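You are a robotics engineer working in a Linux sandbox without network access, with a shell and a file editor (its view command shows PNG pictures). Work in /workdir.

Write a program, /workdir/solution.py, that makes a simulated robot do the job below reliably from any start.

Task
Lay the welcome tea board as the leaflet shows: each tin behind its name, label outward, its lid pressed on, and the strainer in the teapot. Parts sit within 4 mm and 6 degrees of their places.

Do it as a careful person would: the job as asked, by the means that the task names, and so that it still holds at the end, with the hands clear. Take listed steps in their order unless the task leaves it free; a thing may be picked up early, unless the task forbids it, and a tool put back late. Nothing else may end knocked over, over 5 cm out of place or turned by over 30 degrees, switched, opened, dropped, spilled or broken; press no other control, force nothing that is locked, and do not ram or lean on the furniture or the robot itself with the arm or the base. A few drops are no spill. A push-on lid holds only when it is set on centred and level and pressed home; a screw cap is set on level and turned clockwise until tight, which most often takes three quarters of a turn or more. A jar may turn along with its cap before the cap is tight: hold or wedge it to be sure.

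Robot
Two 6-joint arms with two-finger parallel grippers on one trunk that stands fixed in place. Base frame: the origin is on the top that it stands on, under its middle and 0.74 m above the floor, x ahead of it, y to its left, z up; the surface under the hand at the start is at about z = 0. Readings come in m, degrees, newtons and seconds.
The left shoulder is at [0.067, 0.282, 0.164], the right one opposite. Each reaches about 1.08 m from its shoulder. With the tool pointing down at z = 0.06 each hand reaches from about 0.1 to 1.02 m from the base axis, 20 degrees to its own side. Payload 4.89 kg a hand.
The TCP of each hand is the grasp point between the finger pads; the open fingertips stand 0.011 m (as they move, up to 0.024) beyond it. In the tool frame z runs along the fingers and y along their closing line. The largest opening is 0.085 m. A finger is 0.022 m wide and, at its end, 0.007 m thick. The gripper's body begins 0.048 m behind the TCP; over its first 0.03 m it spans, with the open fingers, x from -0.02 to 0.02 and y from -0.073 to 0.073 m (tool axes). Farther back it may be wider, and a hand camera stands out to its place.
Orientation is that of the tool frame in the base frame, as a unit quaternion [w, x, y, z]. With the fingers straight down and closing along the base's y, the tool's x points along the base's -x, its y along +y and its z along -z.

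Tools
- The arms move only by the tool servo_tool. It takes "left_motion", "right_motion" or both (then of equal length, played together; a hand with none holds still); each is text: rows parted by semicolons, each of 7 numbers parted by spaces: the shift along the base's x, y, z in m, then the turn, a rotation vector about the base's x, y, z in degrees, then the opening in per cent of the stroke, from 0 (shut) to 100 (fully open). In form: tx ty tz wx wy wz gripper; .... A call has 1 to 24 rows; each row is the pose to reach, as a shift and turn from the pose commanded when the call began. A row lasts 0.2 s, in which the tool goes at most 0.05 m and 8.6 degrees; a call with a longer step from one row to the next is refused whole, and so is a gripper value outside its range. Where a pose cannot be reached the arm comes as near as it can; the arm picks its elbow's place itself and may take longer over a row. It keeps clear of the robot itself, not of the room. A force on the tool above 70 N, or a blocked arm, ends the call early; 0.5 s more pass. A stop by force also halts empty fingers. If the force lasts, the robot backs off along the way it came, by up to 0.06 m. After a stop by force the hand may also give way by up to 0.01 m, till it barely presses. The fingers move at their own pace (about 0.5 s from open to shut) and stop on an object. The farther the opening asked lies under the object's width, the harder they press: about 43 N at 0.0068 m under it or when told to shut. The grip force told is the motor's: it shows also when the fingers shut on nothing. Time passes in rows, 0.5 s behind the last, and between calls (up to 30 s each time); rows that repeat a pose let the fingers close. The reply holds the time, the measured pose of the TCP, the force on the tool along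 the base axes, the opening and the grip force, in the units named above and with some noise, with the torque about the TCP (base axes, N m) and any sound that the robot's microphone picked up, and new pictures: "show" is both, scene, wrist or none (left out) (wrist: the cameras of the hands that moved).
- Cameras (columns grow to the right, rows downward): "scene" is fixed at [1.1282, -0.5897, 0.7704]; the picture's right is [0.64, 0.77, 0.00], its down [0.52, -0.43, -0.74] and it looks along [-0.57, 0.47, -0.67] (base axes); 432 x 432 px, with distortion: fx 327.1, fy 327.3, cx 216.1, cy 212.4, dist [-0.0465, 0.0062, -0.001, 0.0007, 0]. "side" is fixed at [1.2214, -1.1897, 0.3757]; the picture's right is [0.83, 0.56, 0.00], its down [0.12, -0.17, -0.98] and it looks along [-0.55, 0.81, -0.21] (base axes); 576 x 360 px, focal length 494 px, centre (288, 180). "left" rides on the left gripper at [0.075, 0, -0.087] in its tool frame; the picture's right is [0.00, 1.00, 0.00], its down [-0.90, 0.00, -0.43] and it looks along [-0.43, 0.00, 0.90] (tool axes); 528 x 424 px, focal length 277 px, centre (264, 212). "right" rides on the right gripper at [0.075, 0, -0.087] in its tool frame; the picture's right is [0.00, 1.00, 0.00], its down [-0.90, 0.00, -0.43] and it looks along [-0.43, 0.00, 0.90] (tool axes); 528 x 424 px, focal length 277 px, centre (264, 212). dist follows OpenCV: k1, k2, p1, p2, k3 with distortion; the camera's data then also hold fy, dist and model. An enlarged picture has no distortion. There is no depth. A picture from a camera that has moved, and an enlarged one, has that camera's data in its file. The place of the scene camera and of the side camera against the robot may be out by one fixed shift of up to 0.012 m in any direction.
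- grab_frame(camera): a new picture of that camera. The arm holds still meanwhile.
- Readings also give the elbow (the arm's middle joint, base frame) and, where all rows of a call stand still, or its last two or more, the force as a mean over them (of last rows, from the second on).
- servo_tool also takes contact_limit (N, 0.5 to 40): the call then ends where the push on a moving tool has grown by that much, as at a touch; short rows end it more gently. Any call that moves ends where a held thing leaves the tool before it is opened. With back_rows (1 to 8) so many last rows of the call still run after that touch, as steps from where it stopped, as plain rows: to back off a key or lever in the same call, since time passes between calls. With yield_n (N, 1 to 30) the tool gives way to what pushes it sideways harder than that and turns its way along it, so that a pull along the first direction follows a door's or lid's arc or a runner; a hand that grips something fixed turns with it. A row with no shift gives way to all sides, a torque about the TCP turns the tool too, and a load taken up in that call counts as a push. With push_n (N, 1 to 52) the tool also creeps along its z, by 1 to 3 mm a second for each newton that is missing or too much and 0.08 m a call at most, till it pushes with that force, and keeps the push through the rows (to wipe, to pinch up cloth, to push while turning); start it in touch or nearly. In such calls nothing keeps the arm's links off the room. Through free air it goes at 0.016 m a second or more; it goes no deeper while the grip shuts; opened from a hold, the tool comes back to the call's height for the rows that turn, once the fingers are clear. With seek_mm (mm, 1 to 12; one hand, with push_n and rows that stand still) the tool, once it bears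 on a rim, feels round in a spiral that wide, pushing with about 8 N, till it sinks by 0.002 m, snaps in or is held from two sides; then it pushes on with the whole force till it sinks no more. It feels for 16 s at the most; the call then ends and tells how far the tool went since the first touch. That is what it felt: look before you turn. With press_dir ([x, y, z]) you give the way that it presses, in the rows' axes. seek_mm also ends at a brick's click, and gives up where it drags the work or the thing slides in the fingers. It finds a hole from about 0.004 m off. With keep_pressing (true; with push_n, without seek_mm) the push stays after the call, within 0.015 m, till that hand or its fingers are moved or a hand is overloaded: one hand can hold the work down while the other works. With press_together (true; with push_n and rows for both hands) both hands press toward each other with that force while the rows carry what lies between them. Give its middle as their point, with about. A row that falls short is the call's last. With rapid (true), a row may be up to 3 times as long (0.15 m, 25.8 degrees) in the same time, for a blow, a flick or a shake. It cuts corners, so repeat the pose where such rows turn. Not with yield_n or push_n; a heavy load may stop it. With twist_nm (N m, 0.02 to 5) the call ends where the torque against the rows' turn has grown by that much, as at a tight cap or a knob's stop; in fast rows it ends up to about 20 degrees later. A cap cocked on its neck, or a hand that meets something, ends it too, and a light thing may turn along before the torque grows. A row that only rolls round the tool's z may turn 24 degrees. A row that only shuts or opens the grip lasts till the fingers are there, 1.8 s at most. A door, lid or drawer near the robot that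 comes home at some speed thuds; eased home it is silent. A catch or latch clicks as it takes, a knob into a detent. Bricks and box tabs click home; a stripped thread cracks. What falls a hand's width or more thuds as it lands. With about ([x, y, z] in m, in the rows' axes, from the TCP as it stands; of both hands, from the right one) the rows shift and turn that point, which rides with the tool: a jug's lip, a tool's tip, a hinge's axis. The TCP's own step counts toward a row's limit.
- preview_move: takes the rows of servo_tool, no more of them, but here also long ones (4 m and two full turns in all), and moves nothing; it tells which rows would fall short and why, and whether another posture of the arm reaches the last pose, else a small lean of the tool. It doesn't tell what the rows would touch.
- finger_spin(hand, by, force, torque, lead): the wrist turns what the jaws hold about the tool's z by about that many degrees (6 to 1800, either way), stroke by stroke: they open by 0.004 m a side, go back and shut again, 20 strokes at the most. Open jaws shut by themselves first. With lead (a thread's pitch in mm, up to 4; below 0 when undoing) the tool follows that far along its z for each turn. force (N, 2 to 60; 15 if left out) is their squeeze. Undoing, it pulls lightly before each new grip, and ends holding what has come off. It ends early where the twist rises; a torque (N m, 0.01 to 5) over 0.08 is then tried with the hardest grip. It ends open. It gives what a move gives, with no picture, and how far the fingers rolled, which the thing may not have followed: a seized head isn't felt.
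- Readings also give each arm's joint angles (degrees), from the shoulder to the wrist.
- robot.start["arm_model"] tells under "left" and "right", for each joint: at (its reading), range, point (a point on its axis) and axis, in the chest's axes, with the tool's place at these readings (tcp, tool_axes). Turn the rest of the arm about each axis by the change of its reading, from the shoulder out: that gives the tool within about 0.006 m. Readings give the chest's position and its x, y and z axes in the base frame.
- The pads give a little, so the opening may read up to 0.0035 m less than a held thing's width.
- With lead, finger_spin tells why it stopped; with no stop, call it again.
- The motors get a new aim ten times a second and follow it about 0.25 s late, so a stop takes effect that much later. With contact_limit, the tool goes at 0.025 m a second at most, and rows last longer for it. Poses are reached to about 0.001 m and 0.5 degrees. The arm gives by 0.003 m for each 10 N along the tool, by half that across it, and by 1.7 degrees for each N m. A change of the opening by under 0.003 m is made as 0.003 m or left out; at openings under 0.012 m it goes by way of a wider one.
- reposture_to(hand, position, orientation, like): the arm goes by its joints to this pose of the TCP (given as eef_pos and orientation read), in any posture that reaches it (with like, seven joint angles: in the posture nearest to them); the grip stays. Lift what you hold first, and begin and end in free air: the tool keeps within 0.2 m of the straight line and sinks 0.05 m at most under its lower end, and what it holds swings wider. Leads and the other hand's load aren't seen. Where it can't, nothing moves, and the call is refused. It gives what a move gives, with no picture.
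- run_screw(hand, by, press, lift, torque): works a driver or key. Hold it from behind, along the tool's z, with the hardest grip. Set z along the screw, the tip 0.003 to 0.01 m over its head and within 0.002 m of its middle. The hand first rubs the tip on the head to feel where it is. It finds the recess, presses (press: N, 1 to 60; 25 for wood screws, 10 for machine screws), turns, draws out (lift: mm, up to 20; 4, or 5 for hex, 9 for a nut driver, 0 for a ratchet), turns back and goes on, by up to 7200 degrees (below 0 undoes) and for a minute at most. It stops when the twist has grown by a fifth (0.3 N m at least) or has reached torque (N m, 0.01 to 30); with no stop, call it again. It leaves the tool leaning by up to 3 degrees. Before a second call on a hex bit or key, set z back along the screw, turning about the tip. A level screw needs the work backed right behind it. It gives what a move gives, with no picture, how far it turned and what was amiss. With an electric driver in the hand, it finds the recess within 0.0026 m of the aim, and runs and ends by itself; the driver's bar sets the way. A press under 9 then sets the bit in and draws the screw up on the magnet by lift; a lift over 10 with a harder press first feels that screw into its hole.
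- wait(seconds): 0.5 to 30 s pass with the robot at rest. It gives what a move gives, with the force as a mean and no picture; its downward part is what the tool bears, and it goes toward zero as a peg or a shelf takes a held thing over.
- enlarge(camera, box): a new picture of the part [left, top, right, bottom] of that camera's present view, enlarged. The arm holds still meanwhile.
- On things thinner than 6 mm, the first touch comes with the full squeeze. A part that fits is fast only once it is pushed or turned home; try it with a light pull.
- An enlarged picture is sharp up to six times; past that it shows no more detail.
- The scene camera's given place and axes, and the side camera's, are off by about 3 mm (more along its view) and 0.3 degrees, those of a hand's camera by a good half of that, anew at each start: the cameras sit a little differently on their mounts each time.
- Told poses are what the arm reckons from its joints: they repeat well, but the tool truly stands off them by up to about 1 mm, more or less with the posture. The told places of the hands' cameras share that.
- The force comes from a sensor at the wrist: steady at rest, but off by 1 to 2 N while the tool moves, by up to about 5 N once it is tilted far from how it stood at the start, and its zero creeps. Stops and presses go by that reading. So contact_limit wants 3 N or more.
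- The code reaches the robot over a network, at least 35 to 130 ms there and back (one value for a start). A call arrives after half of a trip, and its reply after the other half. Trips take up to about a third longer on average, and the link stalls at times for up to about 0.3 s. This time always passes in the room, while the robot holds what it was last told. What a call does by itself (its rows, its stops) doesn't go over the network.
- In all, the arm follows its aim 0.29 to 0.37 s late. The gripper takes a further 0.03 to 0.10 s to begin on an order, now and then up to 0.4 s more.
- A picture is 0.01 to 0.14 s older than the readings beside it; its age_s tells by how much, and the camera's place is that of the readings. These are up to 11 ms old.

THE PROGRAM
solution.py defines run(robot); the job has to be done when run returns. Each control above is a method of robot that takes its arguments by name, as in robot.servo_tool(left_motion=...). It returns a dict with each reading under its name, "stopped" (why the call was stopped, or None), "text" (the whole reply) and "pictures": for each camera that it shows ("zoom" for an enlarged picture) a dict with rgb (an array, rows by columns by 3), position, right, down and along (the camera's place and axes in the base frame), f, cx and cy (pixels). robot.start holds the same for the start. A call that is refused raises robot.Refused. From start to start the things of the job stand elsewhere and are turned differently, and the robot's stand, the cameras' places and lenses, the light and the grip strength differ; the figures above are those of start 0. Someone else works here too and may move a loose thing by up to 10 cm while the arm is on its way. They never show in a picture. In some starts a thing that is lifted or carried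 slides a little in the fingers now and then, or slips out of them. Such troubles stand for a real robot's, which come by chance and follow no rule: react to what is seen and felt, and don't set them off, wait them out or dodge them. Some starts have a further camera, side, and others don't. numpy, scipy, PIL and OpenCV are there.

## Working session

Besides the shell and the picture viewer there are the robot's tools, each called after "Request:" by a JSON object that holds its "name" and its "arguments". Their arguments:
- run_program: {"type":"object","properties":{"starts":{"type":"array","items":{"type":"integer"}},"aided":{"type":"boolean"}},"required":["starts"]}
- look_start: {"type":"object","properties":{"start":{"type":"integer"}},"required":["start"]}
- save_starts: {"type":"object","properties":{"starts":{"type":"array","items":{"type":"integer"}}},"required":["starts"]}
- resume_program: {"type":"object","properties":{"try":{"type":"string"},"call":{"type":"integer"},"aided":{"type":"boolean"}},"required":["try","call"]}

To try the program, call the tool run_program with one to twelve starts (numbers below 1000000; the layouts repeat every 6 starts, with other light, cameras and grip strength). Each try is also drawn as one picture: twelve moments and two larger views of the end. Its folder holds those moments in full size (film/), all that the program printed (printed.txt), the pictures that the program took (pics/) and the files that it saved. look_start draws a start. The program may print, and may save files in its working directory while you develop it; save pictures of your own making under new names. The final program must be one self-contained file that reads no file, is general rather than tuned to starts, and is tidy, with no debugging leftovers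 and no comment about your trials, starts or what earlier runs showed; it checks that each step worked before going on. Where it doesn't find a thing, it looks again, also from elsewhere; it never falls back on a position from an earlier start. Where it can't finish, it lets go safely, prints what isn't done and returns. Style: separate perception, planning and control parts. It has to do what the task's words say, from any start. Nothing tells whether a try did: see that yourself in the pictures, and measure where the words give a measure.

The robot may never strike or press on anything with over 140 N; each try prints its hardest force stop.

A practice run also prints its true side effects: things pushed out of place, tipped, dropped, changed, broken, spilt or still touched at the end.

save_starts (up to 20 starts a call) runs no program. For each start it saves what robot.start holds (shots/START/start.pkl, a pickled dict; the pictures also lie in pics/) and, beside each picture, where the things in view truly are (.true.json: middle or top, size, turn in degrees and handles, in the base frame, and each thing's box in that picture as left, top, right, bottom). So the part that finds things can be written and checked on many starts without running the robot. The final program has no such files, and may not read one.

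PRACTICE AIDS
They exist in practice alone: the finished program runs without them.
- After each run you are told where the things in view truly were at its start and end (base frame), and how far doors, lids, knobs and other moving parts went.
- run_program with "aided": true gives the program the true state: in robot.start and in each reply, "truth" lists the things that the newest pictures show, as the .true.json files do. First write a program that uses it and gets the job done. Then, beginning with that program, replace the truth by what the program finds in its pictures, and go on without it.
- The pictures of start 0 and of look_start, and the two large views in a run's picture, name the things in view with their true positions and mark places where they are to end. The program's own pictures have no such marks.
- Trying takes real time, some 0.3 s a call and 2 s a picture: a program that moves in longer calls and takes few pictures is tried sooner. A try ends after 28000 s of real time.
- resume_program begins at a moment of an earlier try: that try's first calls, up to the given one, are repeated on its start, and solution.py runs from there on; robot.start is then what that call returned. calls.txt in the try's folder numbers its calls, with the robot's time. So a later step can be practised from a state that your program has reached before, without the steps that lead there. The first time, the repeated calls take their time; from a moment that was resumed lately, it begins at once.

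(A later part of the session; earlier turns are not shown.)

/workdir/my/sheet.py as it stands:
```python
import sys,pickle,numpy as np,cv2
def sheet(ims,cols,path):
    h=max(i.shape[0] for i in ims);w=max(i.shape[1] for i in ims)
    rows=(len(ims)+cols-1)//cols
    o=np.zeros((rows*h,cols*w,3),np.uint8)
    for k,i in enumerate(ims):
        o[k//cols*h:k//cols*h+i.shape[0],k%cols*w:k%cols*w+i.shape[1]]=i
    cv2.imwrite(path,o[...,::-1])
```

```bash
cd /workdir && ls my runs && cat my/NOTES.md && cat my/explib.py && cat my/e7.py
```

```text
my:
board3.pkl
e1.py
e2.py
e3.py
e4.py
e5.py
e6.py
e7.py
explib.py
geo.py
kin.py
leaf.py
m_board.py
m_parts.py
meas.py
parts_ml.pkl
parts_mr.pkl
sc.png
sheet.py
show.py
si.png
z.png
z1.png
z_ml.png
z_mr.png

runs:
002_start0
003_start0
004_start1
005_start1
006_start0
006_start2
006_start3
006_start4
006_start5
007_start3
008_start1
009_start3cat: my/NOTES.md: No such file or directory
```

```bash
cd /workdir && cat my/geo.py my/kin.py my/meas.py my/show.py
```

```text
import numpy as np,cv2,pickle,sys
sys.path.insert(0,'/workdir/my')
from sheet import sheet
def axes(p): return np.array([p['right'],p['down'],p['along']],float)
def ray(p,u,v):
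    x=(u-p['cx'])/p['f'];y=(v-p['cy'])/p.get('fy',p['f'])
    if 'dist' in p:
        x,y=cv2.undistortPoints(np.array([[[x,y]]],float),np.eye(3),np.array(p['dist'],float))[0,0]
    d=axes(p).T@np.array([x,y,1.]);return d/np.linalg.norm(d)
def hit(p,u,v,z):
    d=ray(p,u,v);return p['position']+d*(z-p['position'][2])/d[2]
def tri(obs):
    A=np.zeros((3,3));b=np.zeros(3)
    for p,u,v in obs:
        d=ray(p,u,v);M=np.eye(3)-np.outer(d,d);A+=M;b+=M@p['position']
    return np.linalg.solve(A,b)
def proj(p,P):
    v=(np.atleast_2d(P)-p['position'])@axes(p).T
    return np.c_[p['cx']+p['f']*v[:,0]/v[:,2],p['cy']+p.get('fy',p['f'])*v[:,1]/v[:,2]]
def ortho(p,z,x0,x1,y0,y1,res):
    X,Y=np.meshgrid(np.arange(x0,x1,res),np.arange(y0,y1,res),indexing='ij')
    P=np.c_[X.ravel(),Y.ravel(),np.full(X.size,z)]
    v=(P-p['position'])@axes(p).T
    x=v[:,0]/v[:,2];y=v[:,1]/v[:,2]
    if 'dist' in p:
        k=p['dist'];r2=x*x+y*y;s=1+k[0]*r2+k[1]*r2*r2;x=x*s;y=y*s
    u=(p['cx']+p['f']*x-0.5).reshape(X.shape).astype('f4');w=(p['cy']+p.get('fy',p['f'])*y-0.5).reshape(X.shape).astype('f4')
    return cv2.remap(p['rgb'],u,w,cv2.INTER_CUBIC)
import numpy as np,json
from scipy.spatial.transform import Rotation as Rot
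def ik(h,tcp,z):
    s=1 if h=='right' else -1
    m=np.array([1,s,1.]);tcp=np.array(tcp)*m;z=np.array(z)*m
    B=np.array([0.06,-0.42,0.164]);W=tcp-0.242*z;d=W-B
    phi=np.arctan2(d[1],d[0])-np.arcsin(0.134/np.hypot(d[0],d[1]))
    e=np.array([np.cos(phi),np.sin(phi),0]);l=np.array([-np.sin(phi),np.cos(phi),0]);k=np.array([0,0,1.])
    a5=np.cross(z,l);a5/=np.linalg.norm(a5);P=W-0.1*a5-B
    rho,hh=P@e,P[2];D=np.hypot(rho,hh)
    th=np.arctan2(rho,hh)-np.arccos((0.425**2+D*D-0.392**2)/(2*0.425*D))
    up=e*np.sin(th)+k*np.cos(th)
    S=B+0.138*l;E=S+0.425*up
    w1=B+rho*e+hh*k+0.007*l
    return dict(phi=np.degrees(phi),th=np.degrees(th),S=S*m,E=E*m,E2=(E-0.131*l)*m,w1=w1*m,w2=(W-0.1*a5)*m,W=W*m,l=l*m)
def leafpts(x,y,a):
    a=np.radians(a); u=np.array([-np.sin(a),np.cos(a),0]); n=np.array([np.cos(a),np.sin(a),0])
    up=-n*0.5+np.array([0,0,0.866])
    U,V=np.meshgrid(np.linspace(-.211,.211,85),np.linspace(0,.302,61))
    return np.array([x,y,0.002])+U.reshape(-1,1)*u+V.reshape(-1,1)*up
def segd(P,a,b):
    t=np.clip((P-a)@(b-a)/((b-a)@(b-a)),0,1);return np.linalg.norm(P-a-t[:,None]*(b-a),axis=1).min()
LEAF=[(0.300,-0.076,5.4),(0.2713,-0.129,0.3),(0.288,-0.119,3.8),(0.29,0.017,9.9),(0.2765,0.031,-2.2),(0.29,-0.096,5.2)]
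def things(s):
    T={}
    for c in ['scene','left','right','side']:
        for t in json.load(open(f'/workdir/shots/{s}/pics/000_{c}.true.json'))['things']: T[(t['name'],tuple(t['centre']))]=t
    return [T[k] for k in sorted(T)]
if __name__=='__main__':
    P=leafpts(*LEAF[0])
    R=Rot.from_quat([0,0.839,0.001,-0.544]).as_matrix()
    k=ik('right',[0.5067,-0.0796,0.2639],R[:,2]);print(k['phi'],k['th'],'blocked',segd(P,k['S'],k['E']))
    k=ik('right',[0.6383,-0.4067,0.436],[0,0,-1]);print(k['phi'],k['th'],'free',segd(P,k['S'],k['E']))
    k=ik('right',[0.53,-0.44,0.309],[-.43,0,-.9]);print(k['phi'],k['th'],'free',segd(P,k['S'],k['E']))
    for s in range(6):
        P=leafpts(*LEAF[s]);print('--',s)
        for t in things(s):
            h='left' if t['centre'][1]>0 else 'right'
            k=ik(h,t['centre'][:2]+[t['foot_top_z'][1]],[0,0,-1]);d=segd(P,k['S'],k['E'])
            if d<0.075: print(h,t['name'],t['centre'],round(k['phi']),round(k['th']),round(d,3))
import sys;sys.path.insert(0,'/workdir/my')
from geo import *
from scipy.spatial.transform import Rotation as Rot
from scipy.optimize import least_squares
np.set_printoptions(precision=3,suppress=True,linewidth=170)
def tone(p):
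    if 'tone' not in p: p['tone']=cv2.GaussianBlur(p['rgb'].astype('f4'),(0,0),0.9)
    return p['tone']
def cproj(p,P,m):
    v=(P*1e-3-p['position'])@axes(p).T
    v=(v-m[:3]*1e-3)@Rot.from_rotvec(m[3:6],degrees=True).as_matrix()
    return np.c_[p['cx']+p['f']*v[:,0]/v[:,2],p['cy']+p['f']*v[:,1]/v[:,2]]-0.5,v[:,2]
def ring(x,y,z,r,n=48):
    a=np.arange(n)*2*np.pi/n;c,s=np.cos(a),np.sin(a)
    return np.c_[x+r*c,y+r*s,np.full(n,z)],np.c_[-s,c,0*c]
def line(a,b,n):
    a,b=np.array(a,float),np.array(b,float);t=((np.arange(n)+.5)/n)[:,None]
    return a+(b-a)*t,np.tile((b-a)/np.linalg.norm(b-a),(n,1))
def rect(x,y,z,hx,hy,n=8,k=0.88):
    L=[line((x+s*hx,y-k*hy,z),(x+s*hx,y+k*hy,z),n) for s in(-1,1)]+[line((x-k*hx,y+s*hy,z),(x+k*hx,y+s*hy,z),n) for s in(-1,1)]
    return cat(L)
def cat(L): return np.vstack([l[0] for l in L]),np.vstack([l[1] for l in L])
def peaks(p,uv,n,reach,minr=0.012):
    R=int(np.ceil(reach))+2;d=np.arange(-R,R+.01,0.5);t=np.c_[-n[:,1],n[:,0]];g=0
    for k in(-2,0,2):
        Q=(uv+k*t)[:,None]+d[None,:,None]*n[:,None]
        g=g+cv2.remap(tone(p),Q[...,0].astype('f4'),Q[...,1].astype('f4'),cv2.INTER_CUBIC,borderMode=cv2.BORDER_REPLICATE)/3
    e=np.linalg.norm(g[:,2:]-g[:,:-2],axis=2)/np.sqrt(3)/(g.mean((1,2))[:,None]+14);d=d[1:-1]
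    pk=np.zeros_like(e);pk[:,1:-1]=e[:,1:-1]*((e[:,1:-1]>e[:,:-2])&(e[:,1:-1]>=e[:,2:]))
    sc=np.sqrt(pk)*np.exp(-(d/reach)**2)*(abs(d)<=reach)*(pk>minr);j=np.clip(sc.argmax(1),1,len(d)-2);i=np.arange(len(j))
    a,b,c=e[i,j-1],e[i,j],e[i,j+1];off=d[j]+0.25*(a-c)/np.minimum(a-2*b+c,-1e-9)
    H,W=p['rgb'].shape[:2]
    ok=(sc.max(1)>0)&(uv[:,0]>4)&(uv[:,0]<W-5)&(uv[:,1]>4)&(uv[:,1]<H-5)
    return off,np.where(ok,b/(b+0.04),0)
def solve(par,free,model,pics,reaches,prior={},verbose=True):
    """model(par,i)->P,T,vis (mm, base); par['m'] mount; reaches in mm"""
    def pack(): return np.concatenate([np.atleast_1d(par[k]).astype(float) for k in free])
    def unpack(x):
        q=dict(par);j=0
        for k in free:
            n=np.size(par[k]);q[k]=x[j:j+n] if np.ndim(par[k]) else x[j];j+=n
        return q
    x00=pack();sig=np.concatenate([np.broadcast_to(prior.get(k,3.),np.shape(np.atleast_1d(par[k]))) for k in free])
    for reach in reaches:
        D=[]
        for i,p in enumerate(pics):
            P,T,vis=model(par,i);m=par[p.get('mk','m')];uv,z=cproj(p,P,m);t=cproj(p,P+0.1*T,m)[0]-uv;t/=np.linalg.norm(t,axis=1)[:,None]+1e-12;n=np.c_[-t[:,1],t[:,0]]
            s=p['f']/np.median(z)*1e-3;off,w=peaks(p,uv,n,max(1.3,reach*s));w=w*vis
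            if 'mask' in p: w=w*p['mask'][np.clip(uv[:,1].astype(int),0,p['mask'].shape[0]-1),np.clip(uv[:,0].astype(int),0,p['mask'].shape[1]-1)]
            D.append((uv+off[:,None]*n,n,w,max(1.3,reach*s)))
        def res(x):
            q=unpack(x);r=[]
            for i,p in enumerate(pics):
                F,n,w,s=D[i];k=w>0;uv=cproj(p,model(q,i,False)[0][k],q[p.get('mk','m')])[0]
                r.append(((uv-F[k])*n[k]).sum(1))
            return np.concatenate(r)
        W=np.concatenate([d[2][d[2]>0] for d in D]);S=np.concatenate([np.full((d[2]>0).sum(),d[3]) for d in D])
        x=pack();r0=res(x);J=np.array([(res(x+1e-2*e)-r0)/1e-2 for e in np.eye(len(x))]).T;dx=0*x
        for it in range(8):
            r=r0+J@dx;w=W/(1+(r/(0.35*S))**2)**2/0.5**2
            H=J.T@(J*w[:,None])+np.diag(1/sig**2)
            dx=np.linalg.solve(H,-J.T@(w*r0)-(x-x00)/sig**2)
        par.update(unpack(x+dx))
    if verbose: print('n',len(r),'mad px',np.median(abs(r)).round(3))
    return par
def draw(p,P,vis,m,k=2,col=(0,255,255)):
    im=cv2.resize((255*(p['rgb']/255.)**0.6).astype('u1'),None,fx=k,fy=k,interpolation=cv2.INTER_CUBIC)
    for u,v in cproj(p,P[vis>0],m)[0]: cv2.circle(im,(int(((u+.5)*k-.5)*16),int(((v+.5)*k-.5)*16)),14,col,-1,cv2.LINE_AA,4)
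    return im
def place(pose,P,T):
    R=Rot.from_euler('z',pose[3],degrees=True).as_matrix();return P@R.T+pose[:3],T@R.T
def fmask(e):
    p=e['pic'];m=np.ones(p['rgb'].shape[:2],'u1')
    for poly in ([(-50,500),(-50,320),(60,300),(128,248),(172,248),(172,305),(140,365),(160,420),(190,378),(338,378),(368,420),(388,365),(356,305),(356,248),(400,248),(468,300),(580,320),(580,500)],):
        q=(np.array(poly)-[264,212])/277.1*p['f']+[p['cx'],p['cy']];cv2.fillPoly(m,[q.astype(int)],0)
    p['mask']=m;return p
import sys,pickle
sys.path.insert(0,'/workdir/my')
from sheet import *
L=pickle.load(open(sys.argv[1],'rb'))
idx=eval(sys.argv[2]) if len(sys.argv)>2 else range(len(L))
cols=int(sys.argv[3]) if len(sys.argv)>3 else 3
ims=[]
for i in idx:
    im=L[i]['pic']['rgb'].copy()
    cv2.putText(im,f"{i} {L[i]['tag']}",(4,14),0,0.5,(255,255,0),1)
    ims.append(im)
sheet(ims,cols,'/workdir/my/z.png')
```

```bash
cd /workdir && cat my/m_board.py my/m_parts.py my/leaf.py
```

```text
from meas import *
L=pickle.load(open('/workdir/runs/007_start3/e5.pkl','rb'))
pics=[fmask(e) for e in L[:21]]
par=dict(m=np.zeros(6),pose=np.array([491,-87,0,3.]),top=22.,size=np.array([125,200.]),ch=1.5,cd=1.5,depth=12.,
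 c=np.array([-80,-154,-80,-74,60,-110,78,25,78,92,78,160.]),r=np.array([25.8,34.2,21.5,25.8]),sq=np.array([-80,21,91,161.]),h=24.6,
 pl=np.array([-42,6.8,25.7,0.2]),rest=np.array([10,91,12,50.]),rz=54.,sl=np.array([35.,3.4,6.8]),sl2=np.array([2.2,5.4,1.5]))
def model(q,i,v=True):
    Ls=[];V=[];z=q['top'];p=pics[i]
    eye=Rot.from_euler('z',-q['pose'][3],degrees=True).apply(p['position']*1e3-q['pose'][:3])
    def add(l,vis=None): Ls.append(l);V.append(np.ones(len(l[0])) if vis is None else vis*1.)
    add(rect(0,0,z,*q['size'],n=30,k=.97))
    for k,j in enumerate((0,0,1,2,2,3)):
        x,y=q['c'][2*k:2*k+2];r=q['r'][j]
        add(ring(x,y,z,r+q['ch']))
        for zz in (z-q['cd'],z-q['depth']):
            l=ring(x,y,zz,r);X=l[0]+(eye-l[0])*(z-zz)/(eye[2]-zz);add(l,np.hypot(X[:,0]-x,X[:,1]-y)<r-0.3*(z-zz)/1.5*(zz>z-5)-1.5*(zz<z-5))
    for y in q['sq'][1:]:
        x=q['sq'][0];h=q['h'];add(rect(x,y,z,h+q['ch'],h+q['ch']))
        for zz in (z-q['cd'],z-q['depth']):
            l=rect(x,y,zz,h,h);X=l[0]+(eye-l[0])*(z-zz)/(eye[2]-zz);add(l,np.maximum(abs(X[:,0]-x),abs(X[:,1]-y))<h-0.3*(z-zz)/1.5*(zz>z-5)-1.5*(zz<z-5))
        add(rect(q['pl'][0],y,z+q['pl'][3],*q['pl'][1:3]))
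    x,y,hx,hy=q['rest'];add(rect(x,y,q['rz'],hx,hy,n=14))
    for s in(-1,1):
        add(rect(x,y+s*q['sl'][0],q['rz'],*q['sl'][1:],n=5,k=.7))
        l=rect(x,y+s*q['sl'][0],q['rz']-q['sl2'][2],*q['sl2'][:2],n=5,k=.7);add(l,np.full(20,p['f']>700))
    P,T=place(q['pose'],*cat(Ls));return P,T,np.concatenate(V)
solve(par,['m','pose'],model,pics,[4,3,2,1.5],dict(m=[2,2,2,.2,.2,.2],pose=[3,3,1,1]));print(par['m'],par['pose'])
par['pose'][2]=0
fr=[k for k in par if k!='size']
solve(par,fr,model,pics,[3,2,1.5,1,1,.7,.7,.5,.5,.4,.4],dict(m=[2,2,2,.2,.2,.2],pose=[3,3,.001,1]))
for k in par: print(k,np.round(par[k],2))
pickle.dump(par,open('/workdir/my/board3.pkl','wb'))
ims=[]
for i in (2,4,19,20):
    P,T,v=model(par,i);ims.append(draw(pics[i],P,v,par['m'],1.6))
sheet(ims,2,'/workdir/my/z.png')
from meas import *
L=pickle.load(open('/workdir/runs/007_start3/e5.pkl','rb'))
S=pickle.load(open('/workdir/runs/008_start1/e6.pkl','rb'))
def inside_fn(prof):
    im=np.zeros((640,240),'u1');cv2.fillPoly(im,[np.round(np.array(prof)*4).astype(int)+[0,8]],1);im[:,0]=im[:,1];im=cv2.erode(im,np.ones((3,3)))
    return lambda Q:im[np.clip(Q[...,2]*4+8.5,0,639).astype(int),np.clip(np.hypot(Q[...,0],Q[...,1])*4+.5,0,239).astype(int)]>0
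def flank(a,b,eye,n=10):
    t=(np.arange(n)+.5)/n*.8+.1;r=a[0]+(b[0]-a[0])*t;z=a[1]+(b[1]-a[1])*t;k=(b[0]-a[0])/(b[1]-a[1])
    c=(r+k*(eye[2]-z))/np.hypot(eye[0],eye[1]);ok=abs(c)<1;out=[]
    for s in(-1,1):
        an=np.arctan2(eye[1],eye[0])+s*np.arccos(np.clip(c,-1,1))
        out.append((np.c_[r*np.cos(an),r*np.sin(an),z],np.c_[k*np.cos(an),k*np.sin(an),1+0*an]))
    return cat(out),np.r_[ok,ok]
def lathe(prof,rings,flanks,eye,v,extra=None):
    Ls=[ring(0,0,prof[i][1],prof[i][0],60) for i in rings];V=[np.ones(60)]*len(rings)
    for i in flanks:
        l,ok=flank(prof[i],prof[i+1],eye);Ls.append(l);V.append(ok)
    P,T=cat(Ls);V=np.concatenate(V)
    if v:
        d=eye-P;d/=np.linalg.norm(d,axis=1)[:,None];Q=P[:,None]+d[:,None]*np.arange(.7,130,1.)[None,:,None]
        V=V*~inside_fn(prof)(Q).any(1)
    return P,T,V
parts={
'small water bottle':(dict(a=[22,0,25,4,25,27,25,30,25,62,25,65,25,88,13,120,13,124,15.5,124,15.5,138,14,140]),[2,3,4,5,9,10,11],[1,3,5,6,9],(382,-530),(369,-512)),
'tea strainer':(dict(a=[20,0,23,3,23,41,29,41,29,51,21.3,51,20,49.5,20,2]),[1,3,4,5,6,7],[1,3],(411,-451),(412,-440)),
'teapot':(dict(a=[32,0,34,2,34,14,43,24,46,34,46,50,41,62,28,75,28,81,27,82,25,82,24,80.5,24,74,42,50,30,4]),[1,7,8,9,10,11,12],[1,2,3,4,5,6,7],(516,-449),(515,-457)),
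'teapot lid':(dict(a=[17,0,19,2,19,6,28,6,28,8,5,12,5,18,9,19,9,27.5,5.8,31]),[3,4,7,8,9],[7,8],(608,-517),(594,-540)),
'tea cup':(dict(a=[19.5,0,21,1.5,21,13,27.5,25,27.5,51.5,27,52,25,52,24.7,51.5,24.7,26,18,14,18,4]),[1,4,6,10],[1,2,3],(498,198),(457,223)),
'sugar jar':(dict(a=[23.5,0,25,1.5,25,45.5,24.5,46,22.8,46,22,45,22,4]),[1,2,4,6],[1],(493,358),(476,382)),
'sugar jar lid':(dict(a=[19,0,21,2,21,6,25,6,25,8,5,12,5,18,9,19,9,27.5,5.8,31]),[3,4,7,8,9],[7,8],(573,318),(550,330)),
'tin lid':(dict(a=[18,0,20,0,20,12.5,18.5,14]),[1,2,3],[1],(647,208),(606,211)),
'breakfast tea tin':(dict(a=[17.5,57,17.5,58,17.5,67.5,16,69]),[1,2,3],[1],(416,197),(376,234)),
}
mL=np.zeros(6);mR=pickle.load(open('/workdir/my/board3.pkl','rb'))['m']
def setup(name,par,pics,index):
    for e in L:
        if e['tag']==name and not(e is L[39] or L.index(e) in range(39,45)): p=fmask(e);p['mk']='m'+e['hand'][0];pics.append(p);index.append((name,'p'+name))
    d,rg,fl,a,b=parts[name];par[name]=np.array(d['a'],float);par['p'+name]=np.array([*a,6,0.]);par['s'+name]=np.array([*b,6,0.])
    for e in S:
        if e['tag']==name: p=e['pic'];p['mk']='ms';pics.append(p);index.append((name,'s'+name))
if __name__=='__main__':
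  L=[dict(e,i=i) for i,e in enumerate(L)]
  class LL(list):
    def index(s,e): return e['i']
  L=LL(L)
  for grp,mk in ((list(parts)[:4],'mr'),(list(parts)[4:],'ml')):
    par=dict(mr=mR.copy(),ml=np.zeros(6),ms=np.zeros(6));pics=[];index=[]
    for n in grp: setup(n,par,pics,index)
    def model(q,i,v=True):
        n,pk=index[i];_,rg,fl,_,_=parts[n];a=q[n].reshape(-1,2);prof=list(a)+[(0,a[-1][1]),(0,a[0][1])]
        P,T,V=lathe(prof,rg,fl,pics[i]['position']*1e3-q[pk][:3],v);return P+q[pk][:3],T,V
    ps=['p'+n for n in grp];ss=['s'+n for n in grp]
    pr={**{k:[3,3,1,.01] for k in ps},**{k:[8,8,8,.01] for k in ss},'ml':[2,2,2,.2,.2,.2]}
    solve(par,ps+ss+(['ml'] if mk=='ml' else []),model,pics,[9,7,6,5,4,3,3,2,2,1.5,1],pr)
    pr.update({k:[3,3,.3,.01] for k in ps});pr.update({k:np.tile([1.,1.5],len(par[k])//2) for k in grp})
    for k in ps: par[k][2]=5.6
    for n in grp:
        j=np.argmax(par[n][1::2]);pr[n][1::2][par[n][1::2]==par[n][1::2][j]]=.01
    solve(par,ps+ss+grp+(['ml'] if mk=='ml' else []),model,pics,[2,2,1.5,1.5,1,1,.7,.7,.5,.5],pr)
    print(par[mk])
    for n in grp: print(n,par['p'+n][:3],[tuple(np.round(x,1).tolist()) for x in par[n].reshape(-1,2)])
    ims=[]
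    for n in grp:
        I=[i for i in range(len(pics)) if index[i][0]==n]
        for i in (I[1],I[-2],I[-1]):
            P,T,v=model(par,i);ims.append(draw(pics[i],P,v,par[pics[i]['mk']],1))
    sheet(ims,3,f'/workdir/my/z_{mk}.png')
    pickle.dump(par,open(f'/workdir/my/parts_{mk}.pkl','wb'))
import sys;sys.path.insert(0,'my')
from geo import *
from scipy.optimize import minimize
from scipy.ndimage import map_coordinates
np.set_printoptions(precision=4,suppress=True)
def projd(p,P):
    v=(np.atleast_2d(P)-p['position'])@axes(p).T
    x=v[:,0]/v[:,2];y=v[:,1]/v[:,2]
    if 'dist' in p:
        k=p['dist'];r2=x*x+y*y;s=1+k[0]*r2+k[1]*r2*r2;x=x*s;y=y*s
    return np.c_[p['cx']+p['f']*x-.5,p['cy']+p.get('fy',p['f'])*y-.5]
def corners(q,W=0.426,Lh=0.303,lean=27):
    x,y,a=q; a=np.radians(a); u=np.array([-np.sin(a),np.cos(a),0]); n=np.array([np.cos(a),np.sin(a),0])
    up=-n*np.sin(np.radians(lean))+np.array([0,0,np.cos(np.radians(lean))])
    c=np.array([x,y,0.002])
    return np.array([c-u*W/2,c+u*W/2,c+u*W/2+up*Lh,c-u*W/2+up*Lh])
def score(q,pics,d,**k):
    C=corners(q,**k);s=0
    for p,g in pics:
        uv=projd(p,C);cen=uv.mean(0)
        for i in range(4):
            a,b=uv[i],uv[(i+1)%4];t=(b-a)/np.linalg.norm(b-a);n=np.array([-t[1],t[0]])
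            if n@(cen-a)<0:n=-n
            P=a+(b-a)*np.linspace(0.02,0.98,40)[:,None]
            f=lambda Q:map_coordinates(g,Q.T[::-1],order=1,mode='nearest')
            s+=np.tanh((f(P+n*d)-f(P-n*d))/0.5).mean()
    return s
init=[(0.298,-0.077,5),(0.277,-0.12,0),(0.292,-0.11,3),(0.288,0.028,9),(0.285,0.022,-3),(0.284,-0.092,4)]
ims=[]
for k in range(6):
    pics=[]
    for s in (k,k+6):
        d=pickle.load(open(f'shots/{s}/start.pkl','rb'))
        for c in ('scene','side'):
            p=d['pictures'][c];pics.append((p,cv2.GaussianBlur(np.log(p['rgb'][...,2].astype('f4')+8),(0,0),0.7)))
    q=np.array(init[k]+(0.426,0.303,27),float)
    for dd in (4,2,1):
        r=minimize(lambda q:-score(q[:3],pics,dd,W=q[3],Lh=q[4],lean=q[5]),q,method='Nelder-Mead',options=dict(initial_simplex=np.vstack([q,q+np.diag([.01,.01,2,.004,.004,1])]),maxfev=500));q=r.x
    C=corners(q[:3],*q[3:]);print(k,q,-r.fun,'TL',C[3],'TR',C[2])
    im=pics[0][0]['rgb'].copy();cv2.polylines(im,[np.round(projd(pics[0][0],C)).astype(int)],True,(255,0,255));ims.append(im[:300])
sheet(ims,3,'my/z.png')
```

```bash
cd /workdir && ls; cat my/explib.py && cat my/e7.py
```

```text
my
pics
runs
shots
solution.py
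start0
import numpy as np, cv2, pickle, math
from scipy.spatial.transform import Rotation as Rot
DOWN=np.diag([-1.,1.,-1.])
def rz(d): return Rot.from_euler('z',d,degrees=True).as_matrix()
def ry(d): return Rot.from_euler('y',d,degrees=True).as_matrix()
def rx(d): return Rot.from_euler('x',d,degrees=True).as_matrix()
def att(yaw=0,pitch=0): return rz(yaw)@ry(pitch)@DOWN
CAM=np.array([0.075,0,-0.087])
class Ex:
    def __init__(s,robot):
        s.r=robot; s.last=robot.start; s.grip={'left':100,'right':100}; s.log=[]
    def pose(s,h):
        q=s.last[h+'_orientation']
        return np.array(s.last[h+'_eef_pos']),Rot.from_quat([q[1],q[2],q[3],q[0]]).as_matrix()
    def move(s,h,p=None,R=None,g=None,step=0.04,hold=0,**kw):
        p0,R0=s.pose(h)
        p=p0 if p is None else np.array(p,float); R=R0 if R is None else R
        if g is not None: s.grip[h]=g
        d=p-p0; w=Rot.from_matrix(R@R0.T).as_rotvec(degrees=True)
        n=max(1,math.ceil(np.linalg.norm(d)/step),math.ceil(np.linalg.norm(w)/8))
        if n+hold>24:
            s.move(h,p0+d/2,Rot.from_rotvec(w/2,degrees=True).as_matrix()@R0,step=step,**kw)
            return s.move(h,p,R,step=step,hold=hold,**kw)
        rows=[np.r_[d*k/n,w*k/n,s.grip[h]] for k in list(range(1,n+1))+[n]*hold]
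        s.last=s.r.servo_tool(**{h+'_motion':'; '.join(' '.join(f'{v:.5f}' for v in r) for r in rows)},**kw)
        if s.last['stopped']: print('STOP',h,s.last['stopped'])
        return s.last
    def cam_to(s,h,c,R):
        return s.move(h,np.array(c)-R@CAM,R,hold=1)
    def shot(s,h,tag,box=None):
        r=s.r.grab_frame(camera=h) if box is None else s.r.enlarge(camera=h,box=[int(round(b)) for b in box])
        pic=list(r['pictures'].values())[0]
        e=dict(tag=tag,hand=h,pic=pic,box=box,truth=r.get('truth'))
        if h in('left','right'): e['pose']=s.pose(h); e['gap']=s.last[h+'_finger_gap']
        s.log.append(e)
        return pic
    def zoom_at(s,h,tag,P,k):
        p,R=s.pose(h); c=p+R@CAM
        ax=np.array([[0,1,0],[-0.9022,0,-0.4314],[-0.4314,0,0.9022]])@R.T
        v=ax@(np.array(P)-c); u=264+277.1*v[0]/v[2]; w=212+277.1*v[1]/v[2]
        W,H=264/k,212/k
        u=np.clip(u,W,528-W); w=np.clip(w,H,424-H)
        return s.shot(h,tag,[u-W,w-H,u+W,w+H])
    def save(s,name): pickle.dump(s.log,open(name,'wb'))
def tip(g):
    a=np.arcsin((g/2-5.1)/57);return (11+13*(np.cos(a)-0.755)/0.245)*1e-3
def run(robot):
    x=Ex(robot)
    T={}
    for t in robot.start['truth']: T.setdefault(t['name'],[]).append((np.array(t['centre']),t['yaw']))
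    jobs=[('right','small water bottle',1,28,116,0,2.0),('right','teapot',0,54,74.5,90,1.9),('right','tea strainer',0,58,36,90,4),('right','teapot lid',0,18,14,0,4.5),('right','sugar spoon',1,4,62,90,2.4),
      ('left','breakfast tea tin',0,48,28,90,3.3),('left','tea cup',0,55,27,90,4),('left','sugar jar',0,50,20,90,4),('left','sugar jar lid',0,18,14,90,4.5),('left','tin lid',0,40,2.5,90,5.5)]
    last=None
    for h,n,i,w,zt,yaw,k in jobs:
        o='left' if h=='right' else 'right';s=1 if o=='left' else -1
        if h!=last:
            x.move(h,[0.5,-s*0.3,0.33],att(),100)
            x.move(o,[0.5,s*0.25,0.4],att(),100)
            x.cam_to(o,[0.55,s*0.13,0.3],att(-s*90,-64.5))
            last=h
        c,a=T[n][i];a=(a+45)%90-45
        R=att(a+(-yaw if h=='right' else yaw));p=np.array([c[0],c[1],0.006+zt*1e-3+tip(w)])
        if n=='teapot': p[1]+=0.002
        x.move(h,[p[0],p[1],0.27],R,min(100,(w+22)/0.85))
        x.move(h,p+[0,0,0.05],R,hold=1);x.shot(h,n+' pre',[132,130,396,342])
        x.move(h,p,R,contact_limit=6,step=0.01)
        r=x.move(h,p,R,0,hold=3)
        print(n,'gap',r[h+'_finger_gap'],r[h+'_gripper_force'],r[h+'_ft_force'])
        x.move(h,[p[0],p[1],0.3],R,step=0.025)
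        r=x.move(h,[0.55,-s*0.15,0.3+p[2]-c[2]],att(0 if n=='sugar spoon' and 0 else -s*90*-1),step=0.03,hold=3)
        print('  carried',r[h+'_finger_gap'],r[h+'_ft_force'],[l for l in r['text'].split('\n') if 'leant' in l])
        x.shot(h,n+' held',[88,120,440,403])
        x.zoom_at(o,n+' side',[0.55,-s*0.15,0.3],k)
        if n in('sugar spoon','teapot'):
            x.move(h,None,att(0),hold=2);x.zoom_at(o,n+' side2',[0.55,-s*0.15,0.3],k)
        x.move(h,[p[0],p[1],0.3],R,step=0.03)
        x.move(h,p+[0,0,0.04],R,step=0.03,hold=1)
        r=x.move(h,p-[0,0,0.001],R,contact_limit=5,step=0.01);print('  down',np.array(r[h+'_eef_pos'])-p)
        x.move(h,None,R,min(100,(w+22)/0.85),hold=2)
        x.move(h,[p[0],p[1],0.27],R)
    x.save('e7.pkl')
```

```bash
cd /workdir && python3 -c "
import pickle
L=pickle.load(open('runs/009_start3/e7.pkl','rb'))
for i,e in enumerate(L): print(i,e['tag'],e['hand'],e['pic']['rgb'].shape,round(e['pic']['f']),list(e.keys()) if i==0 else '')
"
```

```text
0 small water bottle pre right (424, 528, 3) 554 ['tag', 'hand', 'pic', 'box', 'truth', 'pose', 'gap']
1 small water bottle held right (424, 528, 3) 415 
2 small water bottle side left (424, 528, 3) 554 
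3 teapot pre right (424, 528, 3) 554 
4 teapot held right (424, 528, 3) 415 
5 teapot side left (424, 528, 3) 526 
6 teapot side2 left (424, 528, 3) 525 
7 tea strainer pre right (424, 528, 3) 554 
8 tea strainer held right (424, 528, 3) 415 
9 tea strainer side left (424, 528, 3) 1109 
10 teapot lid pre right (424, 528, 3) 554 
11 teapot lid held right (424, 528, 3) 415 
12 teapot lid side left (424, 528, 3) 1250 
13 sugar spoon pre right (424, 528, 3) 554 
14 sugar spoon held right (424, 528, 3) 415 
15 sugar spoon side left (424, 528, 3) 665 
16 sugar spoon side2 left (424, 528, 3) 665 
17 breakfast tea tin pre left (424, 528, 3) 554 
18 breakfast tea tin held left (424, 528, 3) 415 
19 breakfast tea tin side right (424, 528, 3) 915 
20 tea cup pre left (424, 528, 3) 554 
21 tea cup held left (424, 528, 3) 415 
22 tea cup side right (424, 528, 3) 1109 
23 sugar jar pre left (424, 528, 3) 554 
24 sugar jar held left (424, 528, 3) 415 
25 sugar jar side right (424, 528, 3) 1109 
26 sugar jar lid pre left (424, 528, 3) 554 
27 sugar jar lid held left (424, 528, 3) 415 
28 sugar jar lid side right (424, 528, 3) 1250 
29 tin lid pre left (424, 528, 3) 554 
30 tin lid held left (424, 528, 3) 415 
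31 tin lid side right (424, 528, 3) 1524 
```

```bash
cd /workdir && python3 my/show.py runs/009_start3/e7.pkl "[0,1,2,3,4,5,6,7,8]" 3 && cp my/z.png my/za.png && python3 my/show.py runs/009_start3/e7.pkl "[9,10,11,12,13,14,15,16,17]" 3 && cp my/z.png my/zb.png && python3 my/show.py runs/009_start3/e7.pkl "range(18,32)" 4 && cp my/z.png my/zc.png
```

```text
(no output)
```

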